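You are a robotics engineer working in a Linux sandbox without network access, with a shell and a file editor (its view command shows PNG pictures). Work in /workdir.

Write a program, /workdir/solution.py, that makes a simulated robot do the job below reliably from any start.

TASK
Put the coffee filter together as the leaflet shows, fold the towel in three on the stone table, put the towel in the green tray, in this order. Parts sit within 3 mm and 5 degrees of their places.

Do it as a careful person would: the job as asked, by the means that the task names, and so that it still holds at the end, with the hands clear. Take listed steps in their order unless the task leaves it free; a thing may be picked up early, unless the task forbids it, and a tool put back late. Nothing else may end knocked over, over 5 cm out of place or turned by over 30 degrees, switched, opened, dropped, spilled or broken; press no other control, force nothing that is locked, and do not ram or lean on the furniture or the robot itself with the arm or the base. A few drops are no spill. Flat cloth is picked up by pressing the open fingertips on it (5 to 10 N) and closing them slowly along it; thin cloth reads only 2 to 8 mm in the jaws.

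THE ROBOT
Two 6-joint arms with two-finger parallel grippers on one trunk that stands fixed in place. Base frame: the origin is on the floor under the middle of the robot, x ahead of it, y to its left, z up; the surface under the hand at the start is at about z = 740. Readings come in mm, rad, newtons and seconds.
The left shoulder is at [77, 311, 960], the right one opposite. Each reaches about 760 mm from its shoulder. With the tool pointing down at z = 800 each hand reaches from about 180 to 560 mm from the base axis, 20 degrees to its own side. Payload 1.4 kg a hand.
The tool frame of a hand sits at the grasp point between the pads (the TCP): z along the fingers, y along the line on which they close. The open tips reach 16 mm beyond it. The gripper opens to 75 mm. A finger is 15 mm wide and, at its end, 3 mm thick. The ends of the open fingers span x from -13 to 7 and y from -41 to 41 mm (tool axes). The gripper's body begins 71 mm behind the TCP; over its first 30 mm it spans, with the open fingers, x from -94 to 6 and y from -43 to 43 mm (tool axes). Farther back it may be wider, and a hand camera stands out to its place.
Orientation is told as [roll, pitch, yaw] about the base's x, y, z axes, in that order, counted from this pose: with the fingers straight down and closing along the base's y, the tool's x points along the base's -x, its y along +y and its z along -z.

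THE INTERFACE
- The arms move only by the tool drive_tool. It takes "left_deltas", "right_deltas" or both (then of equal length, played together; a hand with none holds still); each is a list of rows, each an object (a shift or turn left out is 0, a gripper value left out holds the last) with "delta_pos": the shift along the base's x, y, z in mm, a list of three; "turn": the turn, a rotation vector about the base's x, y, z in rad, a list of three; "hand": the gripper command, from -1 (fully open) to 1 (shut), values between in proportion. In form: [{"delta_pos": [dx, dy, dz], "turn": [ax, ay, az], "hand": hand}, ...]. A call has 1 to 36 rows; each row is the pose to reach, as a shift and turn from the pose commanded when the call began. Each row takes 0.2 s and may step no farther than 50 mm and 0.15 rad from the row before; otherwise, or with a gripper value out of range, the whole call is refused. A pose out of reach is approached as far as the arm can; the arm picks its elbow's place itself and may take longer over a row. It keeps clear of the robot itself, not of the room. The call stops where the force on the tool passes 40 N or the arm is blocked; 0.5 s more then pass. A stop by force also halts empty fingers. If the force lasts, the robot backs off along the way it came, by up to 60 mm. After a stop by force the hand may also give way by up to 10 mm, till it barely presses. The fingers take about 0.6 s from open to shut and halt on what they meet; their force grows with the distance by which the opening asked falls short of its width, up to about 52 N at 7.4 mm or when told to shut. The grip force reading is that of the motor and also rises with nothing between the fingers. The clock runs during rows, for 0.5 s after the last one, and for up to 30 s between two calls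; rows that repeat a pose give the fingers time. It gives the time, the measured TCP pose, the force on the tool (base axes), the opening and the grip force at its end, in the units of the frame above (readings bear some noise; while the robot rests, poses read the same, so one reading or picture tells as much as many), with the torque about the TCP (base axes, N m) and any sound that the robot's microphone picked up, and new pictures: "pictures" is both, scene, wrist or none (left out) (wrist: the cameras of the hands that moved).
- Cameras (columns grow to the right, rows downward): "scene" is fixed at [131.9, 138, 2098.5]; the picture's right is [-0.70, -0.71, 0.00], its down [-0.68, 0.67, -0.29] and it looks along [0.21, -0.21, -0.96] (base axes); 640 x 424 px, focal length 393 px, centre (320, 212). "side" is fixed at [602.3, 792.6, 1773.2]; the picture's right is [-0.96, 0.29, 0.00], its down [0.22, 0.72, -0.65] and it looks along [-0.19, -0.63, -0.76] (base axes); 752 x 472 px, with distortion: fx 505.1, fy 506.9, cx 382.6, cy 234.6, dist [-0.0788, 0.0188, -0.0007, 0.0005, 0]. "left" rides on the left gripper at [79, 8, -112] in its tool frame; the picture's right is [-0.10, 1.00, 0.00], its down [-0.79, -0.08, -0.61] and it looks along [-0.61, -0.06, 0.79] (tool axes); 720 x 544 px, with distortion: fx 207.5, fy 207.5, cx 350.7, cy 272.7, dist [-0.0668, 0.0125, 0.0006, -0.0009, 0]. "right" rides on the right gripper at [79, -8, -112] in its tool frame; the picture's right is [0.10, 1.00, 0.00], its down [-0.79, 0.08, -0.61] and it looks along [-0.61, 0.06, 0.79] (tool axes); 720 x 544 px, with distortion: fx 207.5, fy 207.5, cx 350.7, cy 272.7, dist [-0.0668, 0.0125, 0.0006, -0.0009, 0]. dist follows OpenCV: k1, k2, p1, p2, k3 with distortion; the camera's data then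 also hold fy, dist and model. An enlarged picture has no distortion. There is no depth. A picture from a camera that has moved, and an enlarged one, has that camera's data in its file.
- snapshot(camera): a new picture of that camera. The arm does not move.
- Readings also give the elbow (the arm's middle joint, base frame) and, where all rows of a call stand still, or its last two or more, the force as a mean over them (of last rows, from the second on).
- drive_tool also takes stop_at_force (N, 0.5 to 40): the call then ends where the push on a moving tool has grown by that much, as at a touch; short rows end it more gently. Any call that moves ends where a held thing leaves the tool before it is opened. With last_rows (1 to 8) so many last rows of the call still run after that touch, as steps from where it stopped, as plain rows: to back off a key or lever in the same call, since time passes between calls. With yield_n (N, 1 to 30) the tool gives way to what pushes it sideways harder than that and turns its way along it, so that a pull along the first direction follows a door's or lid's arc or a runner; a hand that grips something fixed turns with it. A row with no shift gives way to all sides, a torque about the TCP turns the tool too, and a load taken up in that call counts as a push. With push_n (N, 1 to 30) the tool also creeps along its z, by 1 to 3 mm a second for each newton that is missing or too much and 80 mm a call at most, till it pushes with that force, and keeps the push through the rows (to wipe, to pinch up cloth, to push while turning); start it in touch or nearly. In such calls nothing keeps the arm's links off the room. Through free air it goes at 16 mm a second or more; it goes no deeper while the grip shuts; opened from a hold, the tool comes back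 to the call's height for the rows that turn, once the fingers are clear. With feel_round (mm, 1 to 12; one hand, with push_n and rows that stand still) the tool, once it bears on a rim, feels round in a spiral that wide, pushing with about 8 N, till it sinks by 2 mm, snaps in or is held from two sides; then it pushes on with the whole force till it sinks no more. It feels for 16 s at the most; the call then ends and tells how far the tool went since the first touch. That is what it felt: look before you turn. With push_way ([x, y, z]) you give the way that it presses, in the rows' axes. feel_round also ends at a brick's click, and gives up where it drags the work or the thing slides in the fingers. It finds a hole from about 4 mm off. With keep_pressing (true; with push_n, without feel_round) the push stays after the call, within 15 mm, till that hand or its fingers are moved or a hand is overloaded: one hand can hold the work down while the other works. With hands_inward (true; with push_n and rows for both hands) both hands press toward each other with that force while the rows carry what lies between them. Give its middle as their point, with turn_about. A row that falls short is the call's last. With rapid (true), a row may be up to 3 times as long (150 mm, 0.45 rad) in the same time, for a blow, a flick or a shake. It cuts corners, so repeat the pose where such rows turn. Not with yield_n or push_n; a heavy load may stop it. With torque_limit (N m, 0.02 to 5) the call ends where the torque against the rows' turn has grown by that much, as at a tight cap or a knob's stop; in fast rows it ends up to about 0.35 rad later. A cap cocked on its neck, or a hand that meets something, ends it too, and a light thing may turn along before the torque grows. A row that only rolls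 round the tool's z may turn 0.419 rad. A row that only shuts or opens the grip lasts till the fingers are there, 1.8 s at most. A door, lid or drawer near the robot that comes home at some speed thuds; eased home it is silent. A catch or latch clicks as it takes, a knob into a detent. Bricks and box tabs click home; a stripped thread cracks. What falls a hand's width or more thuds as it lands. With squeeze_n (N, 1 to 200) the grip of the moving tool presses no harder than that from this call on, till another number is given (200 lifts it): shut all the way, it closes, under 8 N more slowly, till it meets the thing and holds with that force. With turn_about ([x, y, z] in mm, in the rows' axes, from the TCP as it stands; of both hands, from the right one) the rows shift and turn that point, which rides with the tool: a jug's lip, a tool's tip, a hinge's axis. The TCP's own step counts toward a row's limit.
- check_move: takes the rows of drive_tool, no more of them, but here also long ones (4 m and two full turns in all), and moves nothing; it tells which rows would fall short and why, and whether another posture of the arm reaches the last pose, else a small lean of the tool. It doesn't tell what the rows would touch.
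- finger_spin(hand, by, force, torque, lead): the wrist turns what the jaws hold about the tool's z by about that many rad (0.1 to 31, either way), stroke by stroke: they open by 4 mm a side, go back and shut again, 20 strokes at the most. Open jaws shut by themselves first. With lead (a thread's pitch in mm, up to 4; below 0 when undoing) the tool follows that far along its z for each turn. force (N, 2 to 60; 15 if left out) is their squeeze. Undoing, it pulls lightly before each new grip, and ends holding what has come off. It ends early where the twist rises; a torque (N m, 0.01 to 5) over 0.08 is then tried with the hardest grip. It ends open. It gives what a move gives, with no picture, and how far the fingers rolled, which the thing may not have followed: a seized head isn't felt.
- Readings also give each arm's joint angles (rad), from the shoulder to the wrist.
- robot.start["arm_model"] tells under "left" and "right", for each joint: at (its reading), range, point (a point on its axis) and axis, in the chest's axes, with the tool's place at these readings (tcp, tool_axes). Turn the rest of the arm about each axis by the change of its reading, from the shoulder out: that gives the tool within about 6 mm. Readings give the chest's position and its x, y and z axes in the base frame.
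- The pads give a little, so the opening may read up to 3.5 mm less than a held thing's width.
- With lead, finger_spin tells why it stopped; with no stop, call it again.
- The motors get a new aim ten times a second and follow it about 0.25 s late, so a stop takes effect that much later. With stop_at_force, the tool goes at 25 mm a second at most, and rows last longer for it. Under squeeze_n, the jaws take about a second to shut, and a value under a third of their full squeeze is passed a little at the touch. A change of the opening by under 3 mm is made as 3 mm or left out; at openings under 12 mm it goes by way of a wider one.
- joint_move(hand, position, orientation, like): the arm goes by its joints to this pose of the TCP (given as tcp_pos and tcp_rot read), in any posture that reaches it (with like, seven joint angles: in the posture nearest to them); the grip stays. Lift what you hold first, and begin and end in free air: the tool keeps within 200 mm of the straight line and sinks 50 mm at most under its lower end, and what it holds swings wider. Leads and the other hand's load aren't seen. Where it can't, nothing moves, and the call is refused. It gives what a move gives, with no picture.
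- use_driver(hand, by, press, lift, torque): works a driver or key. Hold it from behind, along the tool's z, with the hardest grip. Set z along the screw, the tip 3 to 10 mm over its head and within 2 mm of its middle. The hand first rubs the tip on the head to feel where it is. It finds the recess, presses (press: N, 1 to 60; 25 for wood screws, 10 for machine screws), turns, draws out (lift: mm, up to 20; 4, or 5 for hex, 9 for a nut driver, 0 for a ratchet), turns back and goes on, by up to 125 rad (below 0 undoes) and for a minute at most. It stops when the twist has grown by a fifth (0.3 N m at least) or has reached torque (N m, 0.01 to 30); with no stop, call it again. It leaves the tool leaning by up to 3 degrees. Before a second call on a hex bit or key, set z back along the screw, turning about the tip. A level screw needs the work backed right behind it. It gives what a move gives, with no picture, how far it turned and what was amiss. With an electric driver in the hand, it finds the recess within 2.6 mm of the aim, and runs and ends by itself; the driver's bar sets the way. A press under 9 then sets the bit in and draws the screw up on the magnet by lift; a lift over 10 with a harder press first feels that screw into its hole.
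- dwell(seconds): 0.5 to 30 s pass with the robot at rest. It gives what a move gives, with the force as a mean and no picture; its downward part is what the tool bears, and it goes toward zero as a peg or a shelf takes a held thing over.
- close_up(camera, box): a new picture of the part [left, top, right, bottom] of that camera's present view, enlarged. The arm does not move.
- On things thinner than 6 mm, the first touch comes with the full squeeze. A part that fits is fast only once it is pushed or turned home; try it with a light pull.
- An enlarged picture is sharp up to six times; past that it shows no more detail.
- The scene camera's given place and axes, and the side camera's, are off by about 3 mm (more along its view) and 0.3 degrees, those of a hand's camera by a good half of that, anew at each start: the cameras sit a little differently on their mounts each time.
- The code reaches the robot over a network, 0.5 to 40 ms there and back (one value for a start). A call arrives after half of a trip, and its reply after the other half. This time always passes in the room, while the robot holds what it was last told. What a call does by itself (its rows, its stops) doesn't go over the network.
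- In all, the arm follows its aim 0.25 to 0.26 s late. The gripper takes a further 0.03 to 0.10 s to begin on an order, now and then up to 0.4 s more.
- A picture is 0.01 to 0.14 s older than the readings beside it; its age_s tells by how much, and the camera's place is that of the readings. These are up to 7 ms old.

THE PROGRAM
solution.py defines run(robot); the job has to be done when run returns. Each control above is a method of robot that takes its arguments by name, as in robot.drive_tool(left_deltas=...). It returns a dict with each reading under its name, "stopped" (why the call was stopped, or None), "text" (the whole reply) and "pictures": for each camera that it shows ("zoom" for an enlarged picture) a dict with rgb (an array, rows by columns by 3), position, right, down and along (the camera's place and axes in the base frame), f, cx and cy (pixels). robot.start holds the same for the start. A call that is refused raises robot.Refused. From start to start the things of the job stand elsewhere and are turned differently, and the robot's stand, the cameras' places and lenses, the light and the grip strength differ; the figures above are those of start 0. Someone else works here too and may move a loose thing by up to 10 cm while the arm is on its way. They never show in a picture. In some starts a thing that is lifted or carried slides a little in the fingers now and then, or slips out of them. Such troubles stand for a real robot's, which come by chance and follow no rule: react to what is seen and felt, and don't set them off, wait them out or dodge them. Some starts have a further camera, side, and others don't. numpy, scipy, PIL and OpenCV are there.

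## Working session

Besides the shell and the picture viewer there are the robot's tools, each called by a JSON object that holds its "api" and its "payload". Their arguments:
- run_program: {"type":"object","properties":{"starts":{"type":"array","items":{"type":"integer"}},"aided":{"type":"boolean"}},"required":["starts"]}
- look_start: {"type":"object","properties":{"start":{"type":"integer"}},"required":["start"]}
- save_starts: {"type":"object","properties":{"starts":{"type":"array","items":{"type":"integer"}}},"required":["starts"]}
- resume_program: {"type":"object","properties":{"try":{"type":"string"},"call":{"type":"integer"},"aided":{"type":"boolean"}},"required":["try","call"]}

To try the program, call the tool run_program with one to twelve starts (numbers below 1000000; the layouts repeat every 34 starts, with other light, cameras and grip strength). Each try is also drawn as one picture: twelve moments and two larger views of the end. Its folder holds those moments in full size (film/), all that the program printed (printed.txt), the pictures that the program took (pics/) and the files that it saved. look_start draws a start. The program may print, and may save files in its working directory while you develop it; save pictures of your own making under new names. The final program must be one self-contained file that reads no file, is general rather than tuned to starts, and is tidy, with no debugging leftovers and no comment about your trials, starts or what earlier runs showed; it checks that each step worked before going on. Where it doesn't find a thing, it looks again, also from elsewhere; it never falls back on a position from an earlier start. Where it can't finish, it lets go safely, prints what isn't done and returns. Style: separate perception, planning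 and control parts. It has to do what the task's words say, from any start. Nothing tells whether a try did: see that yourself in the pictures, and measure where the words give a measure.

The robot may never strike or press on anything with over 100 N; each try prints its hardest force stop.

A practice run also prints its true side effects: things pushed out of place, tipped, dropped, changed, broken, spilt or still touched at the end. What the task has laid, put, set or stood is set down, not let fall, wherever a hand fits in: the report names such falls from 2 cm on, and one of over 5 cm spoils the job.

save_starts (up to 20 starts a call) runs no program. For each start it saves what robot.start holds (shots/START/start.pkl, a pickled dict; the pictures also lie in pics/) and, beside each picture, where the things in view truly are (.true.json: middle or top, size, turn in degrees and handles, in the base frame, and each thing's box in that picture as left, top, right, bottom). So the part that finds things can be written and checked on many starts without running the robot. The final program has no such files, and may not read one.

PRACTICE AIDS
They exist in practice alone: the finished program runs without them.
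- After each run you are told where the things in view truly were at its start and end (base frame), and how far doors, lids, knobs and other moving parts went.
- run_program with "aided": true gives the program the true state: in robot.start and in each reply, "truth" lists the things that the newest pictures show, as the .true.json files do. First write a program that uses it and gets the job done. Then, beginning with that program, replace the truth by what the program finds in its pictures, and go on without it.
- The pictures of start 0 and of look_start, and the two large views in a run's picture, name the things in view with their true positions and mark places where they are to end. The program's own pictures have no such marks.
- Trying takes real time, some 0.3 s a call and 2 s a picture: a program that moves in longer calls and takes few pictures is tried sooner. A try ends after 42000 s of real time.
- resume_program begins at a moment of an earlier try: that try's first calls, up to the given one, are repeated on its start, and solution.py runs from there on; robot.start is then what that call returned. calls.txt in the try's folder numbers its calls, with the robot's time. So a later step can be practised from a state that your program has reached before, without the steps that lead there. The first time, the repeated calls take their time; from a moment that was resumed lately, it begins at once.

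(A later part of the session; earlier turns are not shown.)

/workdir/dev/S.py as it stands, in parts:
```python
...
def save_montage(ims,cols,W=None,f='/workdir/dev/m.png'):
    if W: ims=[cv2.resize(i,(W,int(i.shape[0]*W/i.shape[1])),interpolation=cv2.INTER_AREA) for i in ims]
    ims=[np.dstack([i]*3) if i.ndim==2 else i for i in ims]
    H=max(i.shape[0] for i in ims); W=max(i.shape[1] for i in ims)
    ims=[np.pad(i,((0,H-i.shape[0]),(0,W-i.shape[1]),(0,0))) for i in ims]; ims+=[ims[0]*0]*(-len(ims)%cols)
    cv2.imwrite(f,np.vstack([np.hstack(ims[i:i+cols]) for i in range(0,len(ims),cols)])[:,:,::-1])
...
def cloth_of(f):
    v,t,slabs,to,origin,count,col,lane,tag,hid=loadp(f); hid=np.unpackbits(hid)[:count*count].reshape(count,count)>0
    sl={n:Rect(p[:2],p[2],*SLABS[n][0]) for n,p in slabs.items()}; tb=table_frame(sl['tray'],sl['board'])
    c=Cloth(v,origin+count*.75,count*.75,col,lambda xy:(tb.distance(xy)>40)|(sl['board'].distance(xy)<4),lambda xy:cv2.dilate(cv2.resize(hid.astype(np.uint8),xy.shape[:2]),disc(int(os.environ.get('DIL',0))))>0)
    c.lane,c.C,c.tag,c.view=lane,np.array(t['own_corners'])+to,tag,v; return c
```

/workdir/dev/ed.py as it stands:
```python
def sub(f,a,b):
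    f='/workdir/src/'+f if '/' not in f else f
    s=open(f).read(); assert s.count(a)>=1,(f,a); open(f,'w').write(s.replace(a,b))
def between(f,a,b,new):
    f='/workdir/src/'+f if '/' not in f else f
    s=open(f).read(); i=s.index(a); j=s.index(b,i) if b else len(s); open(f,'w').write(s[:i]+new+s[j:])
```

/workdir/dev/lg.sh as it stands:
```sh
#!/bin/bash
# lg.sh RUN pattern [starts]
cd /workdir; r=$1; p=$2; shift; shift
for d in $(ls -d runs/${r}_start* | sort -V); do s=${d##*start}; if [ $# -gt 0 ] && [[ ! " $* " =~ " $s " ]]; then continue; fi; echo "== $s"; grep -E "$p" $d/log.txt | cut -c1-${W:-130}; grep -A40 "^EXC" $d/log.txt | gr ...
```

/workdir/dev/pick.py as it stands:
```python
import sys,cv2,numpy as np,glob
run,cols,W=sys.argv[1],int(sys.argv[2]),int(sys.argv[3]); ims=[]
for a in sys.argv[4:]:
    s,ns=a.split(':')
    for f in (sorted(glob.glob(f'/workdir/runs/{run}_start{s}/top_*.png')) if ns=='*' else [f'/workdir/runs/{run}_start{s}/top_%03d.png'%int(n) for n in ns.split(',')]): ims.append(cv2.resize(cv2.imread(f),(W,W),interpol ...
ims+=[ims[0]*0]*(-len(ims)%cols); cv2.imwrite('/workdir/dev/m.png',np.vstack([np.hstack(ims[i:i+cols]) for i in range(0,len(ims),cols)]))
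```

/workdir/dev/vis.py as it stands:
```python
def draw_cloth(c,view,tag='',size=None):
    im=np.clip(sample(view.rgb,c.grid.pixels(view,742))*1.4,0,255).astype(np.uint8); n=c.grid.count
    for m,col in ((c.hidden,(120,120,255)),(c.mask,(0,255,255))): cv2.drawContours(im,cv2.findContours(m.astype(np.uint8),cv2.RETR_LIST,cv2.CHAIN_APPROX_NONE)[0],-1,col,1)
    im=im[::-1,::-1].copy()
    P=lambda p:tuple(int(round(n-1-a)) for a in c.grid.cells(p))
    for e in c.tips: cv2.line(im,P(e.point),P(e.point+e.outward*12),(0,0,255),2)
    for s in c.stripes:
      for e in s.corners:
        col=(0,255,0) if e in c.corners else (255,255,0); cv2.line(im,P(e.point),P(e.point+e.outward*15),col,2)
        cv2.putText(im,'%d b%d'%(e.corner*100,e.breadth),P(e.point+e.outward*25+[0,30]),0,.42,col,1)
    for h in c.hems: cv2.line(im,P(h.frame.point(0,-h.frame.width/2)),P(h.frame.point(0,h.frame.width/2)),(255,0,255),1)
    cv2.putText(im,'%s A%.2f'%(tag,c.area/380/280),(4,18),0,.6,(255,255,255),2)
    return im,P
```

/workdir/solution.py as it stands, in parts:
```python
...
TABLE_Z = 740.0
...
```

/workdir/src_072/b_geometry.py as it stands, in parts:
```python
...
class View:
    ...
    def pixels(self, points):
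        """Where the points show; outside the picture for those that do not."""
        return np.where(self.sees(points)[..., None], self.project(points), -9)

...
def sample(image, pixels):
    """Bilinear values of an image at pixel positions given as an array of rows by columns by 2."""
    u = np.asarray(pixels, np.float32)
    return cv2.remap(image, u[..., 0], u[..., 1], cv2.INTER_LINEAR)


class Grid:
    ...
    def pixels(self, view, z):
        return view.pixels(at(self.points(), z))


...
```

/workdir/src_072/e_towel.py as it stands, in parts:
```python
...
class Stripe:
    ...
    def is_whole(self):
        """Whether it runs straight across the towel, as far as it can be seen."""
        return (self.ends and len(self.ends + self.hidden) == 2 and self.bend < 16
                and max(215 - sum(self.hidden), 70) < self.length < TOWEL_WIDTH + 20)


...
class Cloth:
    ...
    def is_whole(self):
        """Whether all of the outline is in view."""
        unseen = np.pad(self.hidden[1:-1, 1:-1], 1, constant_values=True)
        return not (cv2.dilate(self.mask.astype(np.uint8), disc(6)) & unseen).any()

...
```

```bash
cd /workdir/dev; W=150 ./lg.sh 072 '^(TROUBLE|PACKET|TRAY|SLIDE|DRAWN|SHOVE|LANE|DONE|EXC|Not done|CHECK)' 252 320 338 372; cat tw.py | cut -c1-220
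```

```text
== 252
CHECKPOINT cal 54
CHECKPOINT filter 275
LANE None
SHOVE #277-343 right [[338, -150], [520, 15]] tilt 0.30 ([426.0, -105.0], -135.0, [-118, -26], 873.0) -> ([485.0, -60.0], -144.0, [-119, -26], 873.0)
SHOVE #344-393 right [[390, -93], [520, 15]] tilt 0.30 ([485.0, -60.0], -144.0, [-119, -26], 873.0) -> ([490.0, -55.0], -144.0, [-121, -24], 873.0)
SHOVE #394-439 right [[395, -87], [520, 15]] tilt 0.30 ([490.0, -55.0], -144.0, [-121, -24], 873.0) -> ([540.0, -12.0], -144.0, [-122, -25], 873.0)
SHOVE #440-475 right [[445, -44], [520, 15]] tilt 0.30 ([540.0, -12.0], -144.0, [-122, -25], 873.0) -> ([591.0, 37.0], -139.0, [-122, -28], 873.0)
LANE (array([ 480., -220.]), 0.0, {'left': (array([ 320., -250.]), array([368.4,  30.9])), 'right': (array([320., -70.]), array([ 227.9, -339.7]))})
CHECKPOINT f_999 999
PACKET #1006 t1498 flaw 5 true [3 2 2 3] hems 280 278 291 x 133 out 389 at [  4 340] z 10
SLIDE True 21.2 [-0.7 -0.1  0.7]
SLIDE True 21.2 [0.4 0.  1.8]
SLIDE True 2.5 [-0.4  0.1 -0.7]
TRAY #1006-1019 off [2 0] turn 2 z 751.0 True
CHECKPOINT f_1020 1020
PACKET #1027 t1537 flaw 7 true [3 2 2 3] hems 280 278 291 x 134 out 166 at [  0 187] z 10
DRAWN inset 21 [2.5, 3.2] True
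CHECKPOINT f_1047 1047
PACKET #1050 t1574 flaw 13 true [3 1 2 4] hems 282 275 285 x 141 out -9 at [ 3 -3] z 12
SLIDE True 21.2 [-1.3 -0.4  2.3]
SLIDE True 21.2 [0.  0.8 1.7]
SLIDE True 2.5 [0.6 2.  2.1]
TRAY #1050-1063 off [1 0] turn -0 z 751.0 True
CHECKPOINT f_1064 1064
PACKET #1067 t1605 flaw 86 true [3 1 3 5] hems 282 274 232 x 139 out -12 at [26 -1] z 12
SLIDE True 19.6 [-0.8 -0.2  1.3]
SLIDE True 19.6 [-0.3  0.1  0.5]
SLIDE True 3.1 [ 0.6 -2.5 -1.9]
TRAY #1067-1079 off [-6  3] turn -1 z 751.0 True
LANE (array([ 480., -220.]), 0.0, {'left': (array([ 320., -250.]), array([368.4,  30.9])), 'right': (array([320., -70.]), array([ 227.9, -339.7]))})
CHECKPOINT f_1152 1152
PACKET #1159 t1771 flaw 13 true [8 3 7 7] hems 286 274 291 x 142 out 427 at [-151  375] z 11
SLIDE True 21.1 [-1.4  0.1  1.3]
SLIDE True 21.1 [-0.2 -0.7  2. ]
SLIDE True 2.5 [-0.4  0.3 -0.5]
TRAY #1159-1172 off [-1  1] turn 1 z 751.0 True
CHECKPOINT f_1173 1173
PACKET #1180 t1809 flaw 14 true [8 3 7 7] hems 286 274 293 x 142 out 162 at [ 50 180] z 11
CHECKPOINT f_1198 1198
PACKET #1205 t1852 flaw 26 true [ 7  9 13 11] hems 285 263 288 x 154 out 151 at [ 34 165] z 25
DRAWN inset 46 [3.1, 2.7] True
CHECKPOINT f_1225 1225
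PACKET #1228 t1890 flaw 32 true [ 4 17 19  8] hems 283 267 290 x 160 out -3 at [-1 -6] z 14
SLIDE True 20.9 [-1.1  0.6  1.9]
SLIDE True 20.9 [-1.  -0.6  0.8]
SLIDE True 2.5 [-1.4  1.6 -0.5]
TRAY #1228-1241 off [ 3 -2] turn 1 z 751.0 True
CHECKPOINT f_1242 1242
EXC Traceback (most recent call last):
run>run>run>attempt>run>from_table>dev_sv>    if self.rig.robot.t>DEV.get('limit',1e9): raise SystemError('time')>SystemError: time>
== 320
CHECKPOINT cal 54
CHECKPOINT filter 223
LANE None
SHOVE #226-299 right [[333, -145], [521, 12]] tilt 0.30 ([426.0, -105.0], -135.0, [-120, -26], 873.0) -> ([454.0, -82.0], -140.0, [-123, -29], 873.0)
SHOVE #300-359 right [[361, -121], [521, 12]] tilt 0.30 ([454.0, -82.0], -140.0, [-123, -29], 873.0) -> ([466.0, -71.0], -141.0, [-123, -28], 873.0)
SHOVE #360-409 right [[372, -108], [521, 12]] tilt 0.30 ([466.0, -71.0], -141.0, [-123, -28], 873.0) -> ([480.0, -62.0], -145.0, [-122, -28], 873.0)
SHOVE #410-460 right [[385, -94], [521, 12]] tilt 0.30 ([480.0, -62.0], -145.0, [-122, -28], 873.0) -> ([541.0, -9.0], -142.0, [-122, -28], 873.0)
SHOVE #461-500 right [[447, -45], [521, 12]] tilt 0.30 ([541.0, -9.0], -142.0, [-122, -28], 873.0) -> ([582.0, 22.0], -144.0, [-125, -29], 873.0)
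SHOVE #501-530 right [[487, -11], [521, 12]] tilt 0.30 ([582.0, 22.0], -144.0, [-125, -29], 873.0) -> ([591.0, 35.0], -138.0, [-125, -29], 873.0)
LANE (array([ 480., -220.]), 0.0, {'left': (array([ 320., -250.]), array([368.4,  30.9])), 'right': (array([320., -70.]), array([ 227.9, -339.7]))})
CHECKPOINT f_953 953
PACKET #963 t1390 flaw 22 true [14 43  9 50] hems 251 240 291 x 142 out 408 at [ -7 380] z 24
EXC Traceback (most recent call last):
run>run>run>attempt>run>from_table>dev_sv>    if self.rig.robot.t>DEV.get('limit',1e9): raise SystemError('time')>SystemError: time>
== 338
CHECKPOINT cal 66
CHECKPOINT filter 437
LANE None
SHOVE #439-482 right [[505, -179], [579, -13]] tilt 0.45 ([573.0, -135.0], -139.0, [-101, 14], 873.0) -> ([642.0, -24.0], -148.0, [-105, 16], 873.0)
SHOVE #483-509 right [[566, -56], [579, -13]] tilt 0.45 ([642.0, -24.0], -148.0, [-105, 16], 873.0) -> ([650.0, -10.0], -142.0, [-106, 18], 873.0)
LANE (array([ 520., -120.]), 0.7000000000000001, {'left': None, 'right': (array([ 420.2, -125.6]), array([ 454.5, -408.6]))})
TROUBLE #587 None 
TROUBLE #648 None 
LANE (array([ 520., -120.]), 0.7000000000000001, {'left': None, 'right': (array([ 420.2, -125.6]), array([ 454.5, -408.6]))})
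CHECKPOINT f_978 978
PACKET #981 t1377 flaw 21 true [ 8 38 17 15] hems 235 285 291 x 144 out 378 at [ 88 391] z 4
LANE (array([ 520., -120.]), 0.7000000000000001, {'left': None, 'right': (array([ 420.2, -125.6]), array([ 454.5, -408.6]))})
TROUBLE #1039 None 
TROUBLE #1117 there is no clear way for the hands run>from_table>take>pinch>carry
EXC Traceback (most recent call last):
run>run>run>attempt>run>dev_g>    if J.rig.robot.t>DEV.get('limit',1e9)+60: raise SystemError('time')>SystemError: time>
== 372
CHECKPOINT cal 54
CHECKPOINT filter 288
LANE None
SHOVE #291-340 right [[501, -182], [582, -15]] tilt 0.45 ([573.0, -135.0], -139.0, [-99, 7], 873.0) -> ([642.0, -9.0], -142.0, [-105, 8], 873.0)
SHOVE #341-359 right [[571, -49], [582, -15]] tilt 0.45 ([642.0, -9.0], -142.0, [-105, 8], 873.0) -> ([642.0, -9.0], -142.0, [-105, 8], 873.0)
SHOVE #361-384 right [[565, -50], [582, -15]] tilt 0.45 ([642.0, -9.0], -142.0, [-105, 8], 873.0) -> ([642.0, -9.0], -142.0, [-105, 8], 873.0)
SHOVE #385-408 right [[571, -49], [582, -15]] tilt 0.45 ([642.0, -9.0], -142.0, [-105, 8], 873.0) -> ([642.0, -8.0], -142.0, [-105, 8], 873.0)
SHOVE #410-434 right [[565, -51], [582, -15]] tilt 0.45 ([642.0, -8.0], -142.0, [-105, 8], 873.0) -> ([643.0, -7.0], -142.0, [-105, 7], 873.0)
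LANE (array([ 520., -120.]), 0.7000000000000001, {'left': None, 'right': (array([ 420.2, -125.6]), array([ 454.5, -408.6]))})
TROUBLE #541 None 
TROUBLE #567 None 
TROUBLE #769 None 
TROUBLE #1205 None 
EXC Traceback (most recent call last):
run>run>run>attempt>run>from_table>dev_sv>    if self.rig.robot.t>DEV.get('limit',1e9): raise SystemError('time')>SystemError: time>
exec(open('/workdir/dev/vis.py').read())
DEV={}
def posts_from_truth(B):
    T=B.rig.robot.truth; B.posts=[(*(np.array(T[n]['centre'])+toff(B))[:2],32.,895. if 'cup' in n else 825.) for n in T if 'filter' in n and 'board' not in n and 'leaflet' not in n]
def tcorners(J): return np.array(J.rig.robot.truth['towel']['own_corners'])+toff(J.bench)
def put(im,txt): cv2.putText(im,txt,(4,432),0,.8,(0,0,0),4); cv2.putText(im,txt,(4,432),0,.8,(255,255,255),2)
_look=TowelJob.look
def dev_look(self,camera,*a,**k):
    c=_look(self,camera,*a,**k); spy=self.rig.robot; v=self.rig.true_view(camera,View(spy.last['pictures']['zoom'])); t=spy.truth['towel']; C=tcorners(self); tag=sys._getframe(1).f_code.co_name.replace('from_','')[:4]+'F
    im,P0=draw_cloth(c,v,''); f=441/len(im); im=cv2.resize(im,(441,441)); P=lambda p:tuple(int(a*f) for a in P0(p))
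    put(im,'%d #%d %s o%.2f'%(start_no(),spy.n,tag,t['lies_open']))
    for i,p in enumerate(C): cv2.putText(im,str(i),P(p),0,.7,(255,0,255),2)
    TowelJob.im=(im,P,'top_%03d.png'%spy.n); cv2.imwrite(TowelJob.im[2],im[...,::-1])
    print('LOOK #%d'%spy.n,tag,np.c_[self.planner.lane.local(C),C[:,2]-740].astype(int).tolist(),[int(norm(C[i]-C[i-1])) for i in range(4)],t['lies_open'],t['top_z'],'hems',[(int(h.frame.width),len(h.corners),int(h.flaw)
    pickle.dump((v,t,self.bench.slabs,toff(self.bench),c.grid.origin,c.grid.count,self.bench.table_colours[camera],self.planner.lane,tag,np.packbits(c.hidden)),open('look_%03d.pkl'%spy.n,'wb'))
    return c
TowelJob.look=dev_look
_pinch=ClothHands.pinch
def dev_pinch(self,pinches):
    if hasattr(TowelJob,'im'):
        im,P,f=TowelJob.im
        for h,p in pinches.items():
            d=left_of(heading(p.yaw))*p.width/2; cv2.line(im,P(p.xy-d),P(p.xy+d),(0,0,0),3); cv2.putText(im,h[0].upper(),P(p.xy+d),0,.8,(0,0,0),2)
        cv2.imwrite(f,im[...,::-1])
    held=_pinch(self,pinches)
    for h,p in pinches.items():
        print('PINCH #%d'%self.rig.robot.n,h,'flat' if p.edge.flat else 'end' if p.edge.body is not None else 'tip','V%s b%d w%d'%(getattr(p.edge,'v','-'),p.edge.breadth,p.width),'op',self.arms[h].opening,'tilt %.2f'%np.
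        if DEV.get('shots') and p.edge.flat: shot(self.bench,self,h,'',45)
    return held
ClothHands.pinch=dev_pinch
def side_top(J,tag,P=None,rad=330):
    B=J.bench; B.rig.rest(); side_view(B.rig.robot,at(J.planner.lane.point(-90,0),930) if P is None else P,rad); im=B.rig.robot.last['pictures']['zoom']['rgb']; w=im.shape[1]; im=cv2.resize(im[:,w//2-236:w//2+236],(441,4
    im=np.clip(im*1.3,0,255).astype(np.uint8); put(im,'%d #%d %s'%(start_no(),B.rig.robot.n,tag)); cv2.imwrite('top_%03d.png'%B.rig.robot.n,im[...,::-1])
def holds(J):
    C=tcorners(J); return {h:(int(np.linalg.norm(C-J.hands.tip(h),axis=1).argmin()),int(np.linalg.norm(C-J.hands.tip(h),axis=1).min()),J.rig.arms[h].opening) for h in J.hands.holding(SIDES)}
_hl=hang_length
def hang_length(view,tip,table):
    L=_hl(view,tip,table); J=DEV['J']; C=tcorners(J); print('HANG #%d est %d true %d'%(J.rig.robot.n,L,tip[2]-C[:,2].min()),holds(J))
    pickle.dump((view,tip,table,C),open('hang_%03d.pkl'%J.rig.robot.n,'wb')); return L
_spread=TowelJob.stretch
def dev_spread(self,*q):
    a=self.span; DEV['T']=[]; s=_spread(self,*q); self.rig.picture('scene'); print('SPREAD #%d'%self.rig.robot.n,int(a),int(self.span),holds(self),DEV['T'][-2:],'hang',int(self.hands.tip('left')[2]-tcorners(self)[:,2].mi
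TowelJob.stretch=dev_spread
_ten=ClothHands.tension
def dev_ten(self):
    t=_ten(self); DEV['T'].append((int(self.span()),round(float(t),1))); return t
ClothHands.tension=dev_ten
_press=ClothHands.press
def dev_press(self,w,sh,sq):
    if sq>20: print('STIFF',{h:self.arms[h].opening for h in w})
    _press(self,w,sh,sq)
ClothHands.press=dev_press
_pd=TowelJob.put_down
def dev_pd(self):
    import traceback; e=sys.exc_info(); spy=self.rig.robot
    print('TROUBLE #%d'%spy.n,e[1],'>'.join(f.name for f in traceback.extract_tb(e[2]) if 'dev_' not in f.name))
    self.rig.robot=None; pickle.dump(self,open('trouble_%03d.pkl'%spy.n,'wb')); self.rig.robot=spy; _pd(self)
TowelJob.put_down=dev_pd
_sv=TowelJob.survey
def dev_sv(self):
    self.bench.park()
    if self.folded: checkpoint(self,self.rig,'f_%d'%(self.rig.robot.n+1))
    if self.rig.robot.t>DEV.get('limit',1e9): raise SystemError('time')
    return _sv(self)
TowelJob.survey=dev_sv
for _n in ('from_one_hand','from_both_hands'):
    def _w(f):
        def dev_g(J):
            if J.rig.robot.t>DEV.get('limit',1e9)+60: raise SystemError('time')
            return f(J)
        return dev_g
    setattr(TowelJob,_n,_w(getattr(TowelJob,_n)))
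def true_err(C):
    best=None
    for m in (1,-1):
        I=np.array([(0,140*m),(0,-140*m),(THIRD,-140*m),(THIRD,140*m)],float); I-=I.mean(0); X=C[:,:2]-C[:,:2].mean(0)
        a=np.arctan2(np.sum(I[:,0]*X[:,1]-I[:,1]*X[:,0]),np.sum(I*X)); e=np.linalg.norm(I@rotation([0,0,a])[:2,:2].T-X,axis=1)
        if best is None or e.max()<best.max(): best=e
    return best
_flaw=Cloth.fold_flaw
def dev_flaw(self):
    J=DEV['J']; f=_flaw(self); b=self.box(); C=tcorners(J); t=J.bench.slab('tray')
    print('PACKET #%d t%d flaw %.0f true'%(J.rig.robot.n,J.rig.robot.t,f),true_err(C).astype(int),'hems %d %d'%(norm(C[0]-C[1]),norm(C[2]-C[3])),'%d x %d'%(b.length,b.width),'out %d'%t.distance(self.points).max(),'at',t.
Cloth.fold_flaw=dev_flaw
_so=ClothHands.smooth_out
def dev_so(self,*a):
    J=DEV['J']; C=tcorners(J); op=[self.arms[h].opening for h in SIDES]; sp=self.span(); _so(self,*a); self.rig.picture('scene'); D=tcorners(J); i=min((0,2),key=lambda i:norm(D[i]+D[i+1]-self.tip('left')-self.tip('right'
    print('WIPE #%d'%self.rig.robot.n,sys._getframe(1).f_code.co_name,op,'span %d hem before %d after %d z'%(sp,norm(C[i]-C[i+1]),norm(D[i]-D[i+1])),(D[i:i+2,2]-740).astype(int))
ClothHands.smooth_out=dev_so
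_st=TowelJob.slide_tray
def dev_st(self,goal,*a):
    spy=self.rig.robot; n=spy.n; ok=_st(self,goal,*a); self.bench.park(); self.rig.picture('scene'); t=spy.truth['green tray']
    c=np.array(t['centre'])+toff(self.bench); print('TRAY #%d-%d'%(n,spy.n),'off',goal.local(c).astype(int),'turn %.0f'%np.degrees(wrap(np.radians(t['yaw']+90)-goal.angle,np.pi)),'z',t['centre'][2],ok); return ok
TowelJob.slide_tray=dev_st
_carry=ClothHands.carry
def dev_carry(self,ways,*a,**k):
    r=_carry(self,ways,*a,**k); f=sys._getframe(1).f_code.co_name
    if f=='draw' and len(ways['left'])==1: print('LIFTED',[self.arms[h].opening for h in SIDES])
    elif f=='draw': side_top(DEV['J'],'drawn',self.tip('left')/2+self.tip('right')/2-[40,0,0],210); print('DRAWN inset %d'%DEV.get('inset',-1),[self.arms[h].opening for h in SIDES],r)
    if f=='slide': print('SLIDE',r,self.arms['right'].opening,self.arms['right'].force)
    return r
ClothHands.carry=dev_carry
_di=TowelPlanner.draw_in
def dev_di(self,packet,inset,*a): DEV['inset']=inset; return _di(self,packet,inset,*a)
TowelPlanner.draw_in=dev_di
_sh=ClothHands.shove
def dev_sh(self,side,*way):
    spy=self.rig.robot; n=spy.n
    def f():
        b=spy.truth['coffee filter board']; return b['centre'][:2],b['yaw'],Rect(b['centre'][:2],np.radians(b['yaw']+90),0,0).local(np.array(spy.truth['filter lid']['centre'])).astype(int).tolist(),spy.truth['filter lid'
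    a=f(); _sh(self,side,*way); self.bench.park(); self.rig.picture('scene'); print('SHOVE #%d-%d'%(n,spy.n),side,[w[:2].astype(int).tolist() for w in way[:2]],'tilt %.2f'%way[2],a,'->',f())
ClothHands.shove=dev_sh
_pa=TowelPlanner.__init__
def dev_pa(self,*a): _pa(self,*a); print('LANE',self.lane and (self.lane.middle,self.lane.angle,self.tail_lines))
TowelPlanner.__init__=dev_pa
```

```bash
cd /workdir/dev; python3 pick.py 072 3 441 252:1050,1067,1082; grep -n "def is_whole" -B1 -A8 ../src/e_towel.py; grep -n "def behind_robot" -A22 ../src/*.py; grep -n "def fold_flaw" -A14 ../src/e_towel.py; grep -n "^class Cloth:" -A45 ../src/e_towel.py
```

```text
94-
95:    def is_whole(self):
96-        """Whether it runs straight across the towel, as far as it can be seen."""
97-        return (self.ends and len(self.ends + self.hidden) == 2 and self.bend < 16
98-                and max(215 - sum(self.hidden), 70) < self.length < TOWEL_WIDTH + 20)
99-
100-
101-def joined(stripes):
102-    """The stripes that two pieces make up, as where an arm hides the middle."""
103-    for a, b in itertools.combinations(stripes, 2):
--
154-
155:    def is_whole(self):
156-        """Whether all of the outline is in view."""
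157-        unseen = np.pad(self.hidden[1:-1, 1:-1], 1, constant_values=True)
158-        return not (cv2.dilate(self.mask.astype(np.uint8), disc(6)) & unseen).any()
159-
160-    def fold_flaw(self):
161-        """By how many mm the outline and the upper stripe miss those of the towel folded in three."""
162-        box, flaws = self.box(), [np.inf]
163-        for stripe in self.stripes:
../src/f_plan.py:26:def behind_robot(arms, eye, xy):
../src/f_plan.py-27-    """Which points on the table these arms and their platform hide from an eye."""
../src/f_plan.py-28-    rays = at(xy, TABLE_Z) - eye
../src/f_plan.py-29-    hidden = platform_space(eye + rays * max(eye[2] - 850, 0) / (eye[2] - TABLE_Z)) < 0
../src/f_plan.py-30-    rays /= np.linalg.norm(rays, axis=-1, keepdims=True)
../src/f_plan.py-31-    for arm in arms:
../src/f_plan.py-32-        upper_arm = np.linspace(*arm.kinematics.chain(arm.angles)[2][1:3], 5)
../src/f_plan.py-33-        for ball, radius in zip(np.r_[arm_balls(arm, *arm.pose), upper_arm] - eye, SHADE_RADII):
../src/f_plan.py-34-            hidden |= rays @ ball > np.sqrt(ball @ ball - radius ** 2)
../src/f_plan.py-35-    return hidden
../src/f_plan.py-36-
../src/f_plan.py-37-
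../src/f_plan.py-38-def outside(*excesses):
../src/f_plan.py-39-    """The distance from a box, given by how far a point lies beyond each of its faces."""
../src/f_plan.py-40-    excess = np.array(np.broadcast_arrays(*excesses))
../src/f_plan.py-41-    return np.linalg.norm(np.maximum(excess, 0), axis=0) + np.minimum(excess.max(axis=0), 0)
../src/f_plan.py-42-
../src/f_plan.py-43-
../src/f_plan.py-44-def platform_space(xy):
../src/f_plan.py-45-    """How far points on the table are from being under the robot's platform."""
../src/f_plan.py-46-    return outside(xy[..., 0] - 160, abs(xy[..., 1]) - 425)
../src/f_plan.py-47-
../src/f_plan.py-48-
160:    def fold_flaw(self):
161-        """By how many mm the outline and the upper stripe miss those of the towel folded in three."""
162-        box, flaws = self.box(), [np.inf]
163-        for stripe in self.stripes:
164-            ends = abs(box.local(stripe.middle + np.outer(stripe.span, stripe.direction)))
165-            misses = np.linalg.norm(ends - [box.length / 2 - 6, box.width / 2 - STRIPE_INSET], axis=1)
166-            flaws.append(max(misses.max() - 6, (stripe.gap - 20) / 3, (box.length - stripe.length) / 2 - 12))
167-        return max(box.length - TOWEL_WIDTH - 6, 2 * (TOWEL_WIDTH - 5 - box.length), abs(box.width - THIRD) - 2,
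168-                   box.width - self.area / box.length - 10, min(flaws))
169-
170-    def breadth_toward(self, direction):
171-        """How broad the towel's end is that points this way."""
172-        along = self.points @ direction
173-        return np.ptp(self.points[along > along.max() - 60] @ left_of(direction)) if self.tips else 0.0
174-
132:class Cloth:
133-    """The towel as a picture shows it, mapped onto the table.
134-
135-    ignore and hidden tell for points on the table where the towel cannot lie, and where it cannot be seen.
136-    """
137-
138-    def __init__(self, view, middle, half, table, ignore, hidden):
139-        self.grid = Grid(middle, half, 1.5)
140-        points = self.grid.points()
141-        (red, wood), ignored = redness(view, at(points, TABLE_Z + 2), table), ignore(points)
142-        self.red, self.hidden = red * ~ignored, hidden(points) | ~view.sees(at(points, TABLE_Z), 3)
143-        self.mask = towel_mask(self.red, self.hidden)
144-        self.hidden |= wood & (cv2.dilate(ignored.astype(np.uint8), disc(12)) == 0)
145-        self.points, self.area = points[self.mask], self.mask.sum() * self.grid.step ** 2
146-        self.stripes, self.corners, self.tips, self.hems = [], [], [], []
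147-        if self.area > 3000:
148-            self.middle = self.points.mean(axis=0)
149-            self.stripes = [self.stripe_along(line) for line in self.dark_lines()]
150-            self.corners = [end for stripe in self.stripes for end in stripe.corners if end.flat or end.breadth < 60]
151-            self.stripes = list(joined(self.stripes)) + self.stripes
152-            self.hems = [Hem(stripe, self) for stripe in self.stripes if stripe.is_whole()]
153-            self.tips = self.outline_tips()
154-
155-    def is_whole(self):
156-        """Whether all of the outline is in view."""
157-        unseen = np.pad(self.hidden[1:-1, 1:-1], 1, constant_values=True)
158-        return not (cv2.dilate(self.mask.astype(np.uint8), disc(6)) & unseen).any()
159-
160-    def fold_flaw(self):
161-        """By how many mm the outline and the upper stripe miss those of the towel folded in three."""
162-        box, flaws = self.box(), [np.inf]
163-        for stripe in self.stripes:
164-            ends = abs(box.local(stripe.middle + np.outer(stripe.span, stripe.direction)))
165-            misses = np.linalg.norm(ends - [box.length / 2 - 6, box.width / 2 - STRIPE_INSET], axis=1)
166-            flaws.append(max(misses.max() - 6, (stripe.gap - 20) / 3, (box.length - stripe.length) / 2 - 12))
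167-        return max(box.length - TOWEL_WIDTH - 6, 2 * (TOWEL_WIDTH - 5 - box.length), abs(box.width - THIRD) - 2,
168-                   box.width - self.area / box.length - 10, min(flaws))
169-
170-    def breadth_toward(self, direction):
171-        """How broad the towel's end is that points this way."""
172-        along = self.points @ direction
173-        return np.ptp(self.points[along > along.max() - 60] @ left_of(direction)) if self.tips else 0.0
174-
175-    def box(self):
176-        """The smallest rectangle round the towel."""
177-        middle, size, angle = cv2.minAreaRect(self.points.astype(np.float32))[ WARN:0@0.016] global loadsave.cpp:275 findDecoder imread_('/workdir/runs/072_start252/top_1082.png'): can't open/read file: check file path/integrity
Traceback (most recent call last):
  File "/workdir/dev/pick.py", line 5, in <module>
    for f in (sorted(glob.glob(f'/workdir/runs/{run}_start{s}/top_*.png')) if ns=='*' else [f'/workdir/runs/{run}_start{s}/top_%03d.png'%int(n) for n in ns.split(',')]): ims.append(cv2.resize(cv2.imread(f),(W,W),interpolation=cv2.INTER_AREA))
                                                                                                                                                                                     ~~~~~~~~~~^^^^^^^^^^^^^^^^^^^^^^^^^^^^^^^^^^^^^^^^^^^^^^^^^^
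cv2.error: OpenCV(4.12.0) /io/opencv/modules/imgproc/src/resize.cpp:4208: error: (-215:Assertion failed) !ssize.empty() in function 'resize'
```

View /workdir/dev/m.png

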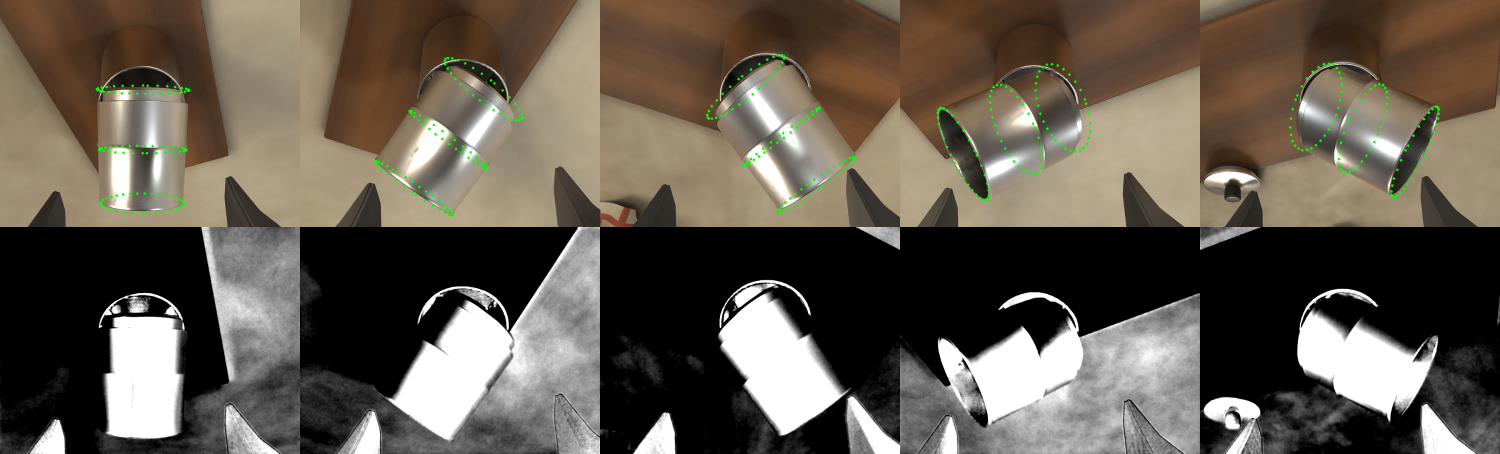

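```bash
cd /workdir/dev; cat > t125.py <<'E'
from S import *
ims=[]
for n in (1050,1067):
    c=cloth_of('../runs/072_start252/look_%d.pkl'%n); print(c.is_whole(),c.area)
    im=sample(c.view.rgb,c.grid.pixels(c.view,742)).astype(np.uint8); ims+=[im,np.dstack([c.mask*255,c.hidden*160,c.hidden*160]).astype(np.uint8)]
save_montage(ims,4,360)
E
python3 t125.py
```

```text
True 34789.5
True 19588.5
```

View /workdir/dev/m.png

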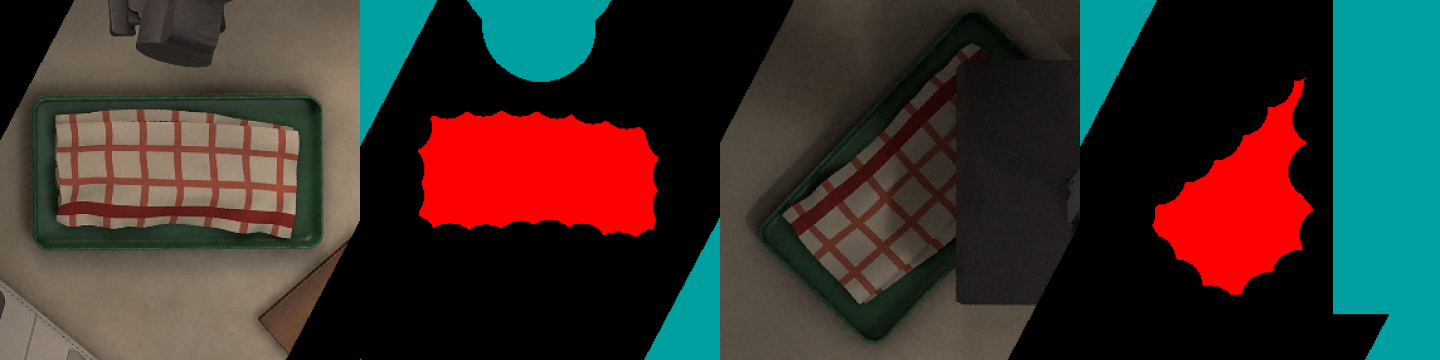

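```bash
cd /workdir/dev; cat > /tmp/p.py <<'E'
from ed import *
sub('f_plan.py','/ (eye[2] - TABLE_Z)) < 0','/ (eye[2] - TABLE_Z)) < 25')
sub('f_plan.py','these arms and their platform hide from an eye','these arms and their platform may hide from an eye')
E
PYTHONPATH=.:$PYTHONPATH python3 /tmp/p.py; grep -n "behind_robot" ../src/*.py; ./mk.sh && python3 undefined.py; awk 'length>120{print FILENAME": "FNR}' ../src/*.py; grep -nE "truth|print\(|open\(|pickle|import " ../solution.py; cp ../solution.py ../notes/solution_075.py; rm -rf ../src_075; cp -r ../src ../src_075; df -h /workdir | tail -1
```

```text
../src/f_plan.py:26:def behind_robot(arms, eye, xy):
../src/m_towel_job.py:85:                     lambda xy: behind_robot(arms, view.position, xy))
attrs {'Refused': 1977, 'dwell': 1920, 'drive_tool': 1976, 'check_move': 2046, 'snapshot': 2065}
5:import copy
6:import itertools
8:import cv2
9:import numpy as np
10:from scipy import ndimage
11:from scipy.spatial.transform import Rotation
3211:        print(f"Not done: {task}. Reason: {failure}.")
/dev/vda        252G   30G   52G  37% /
```

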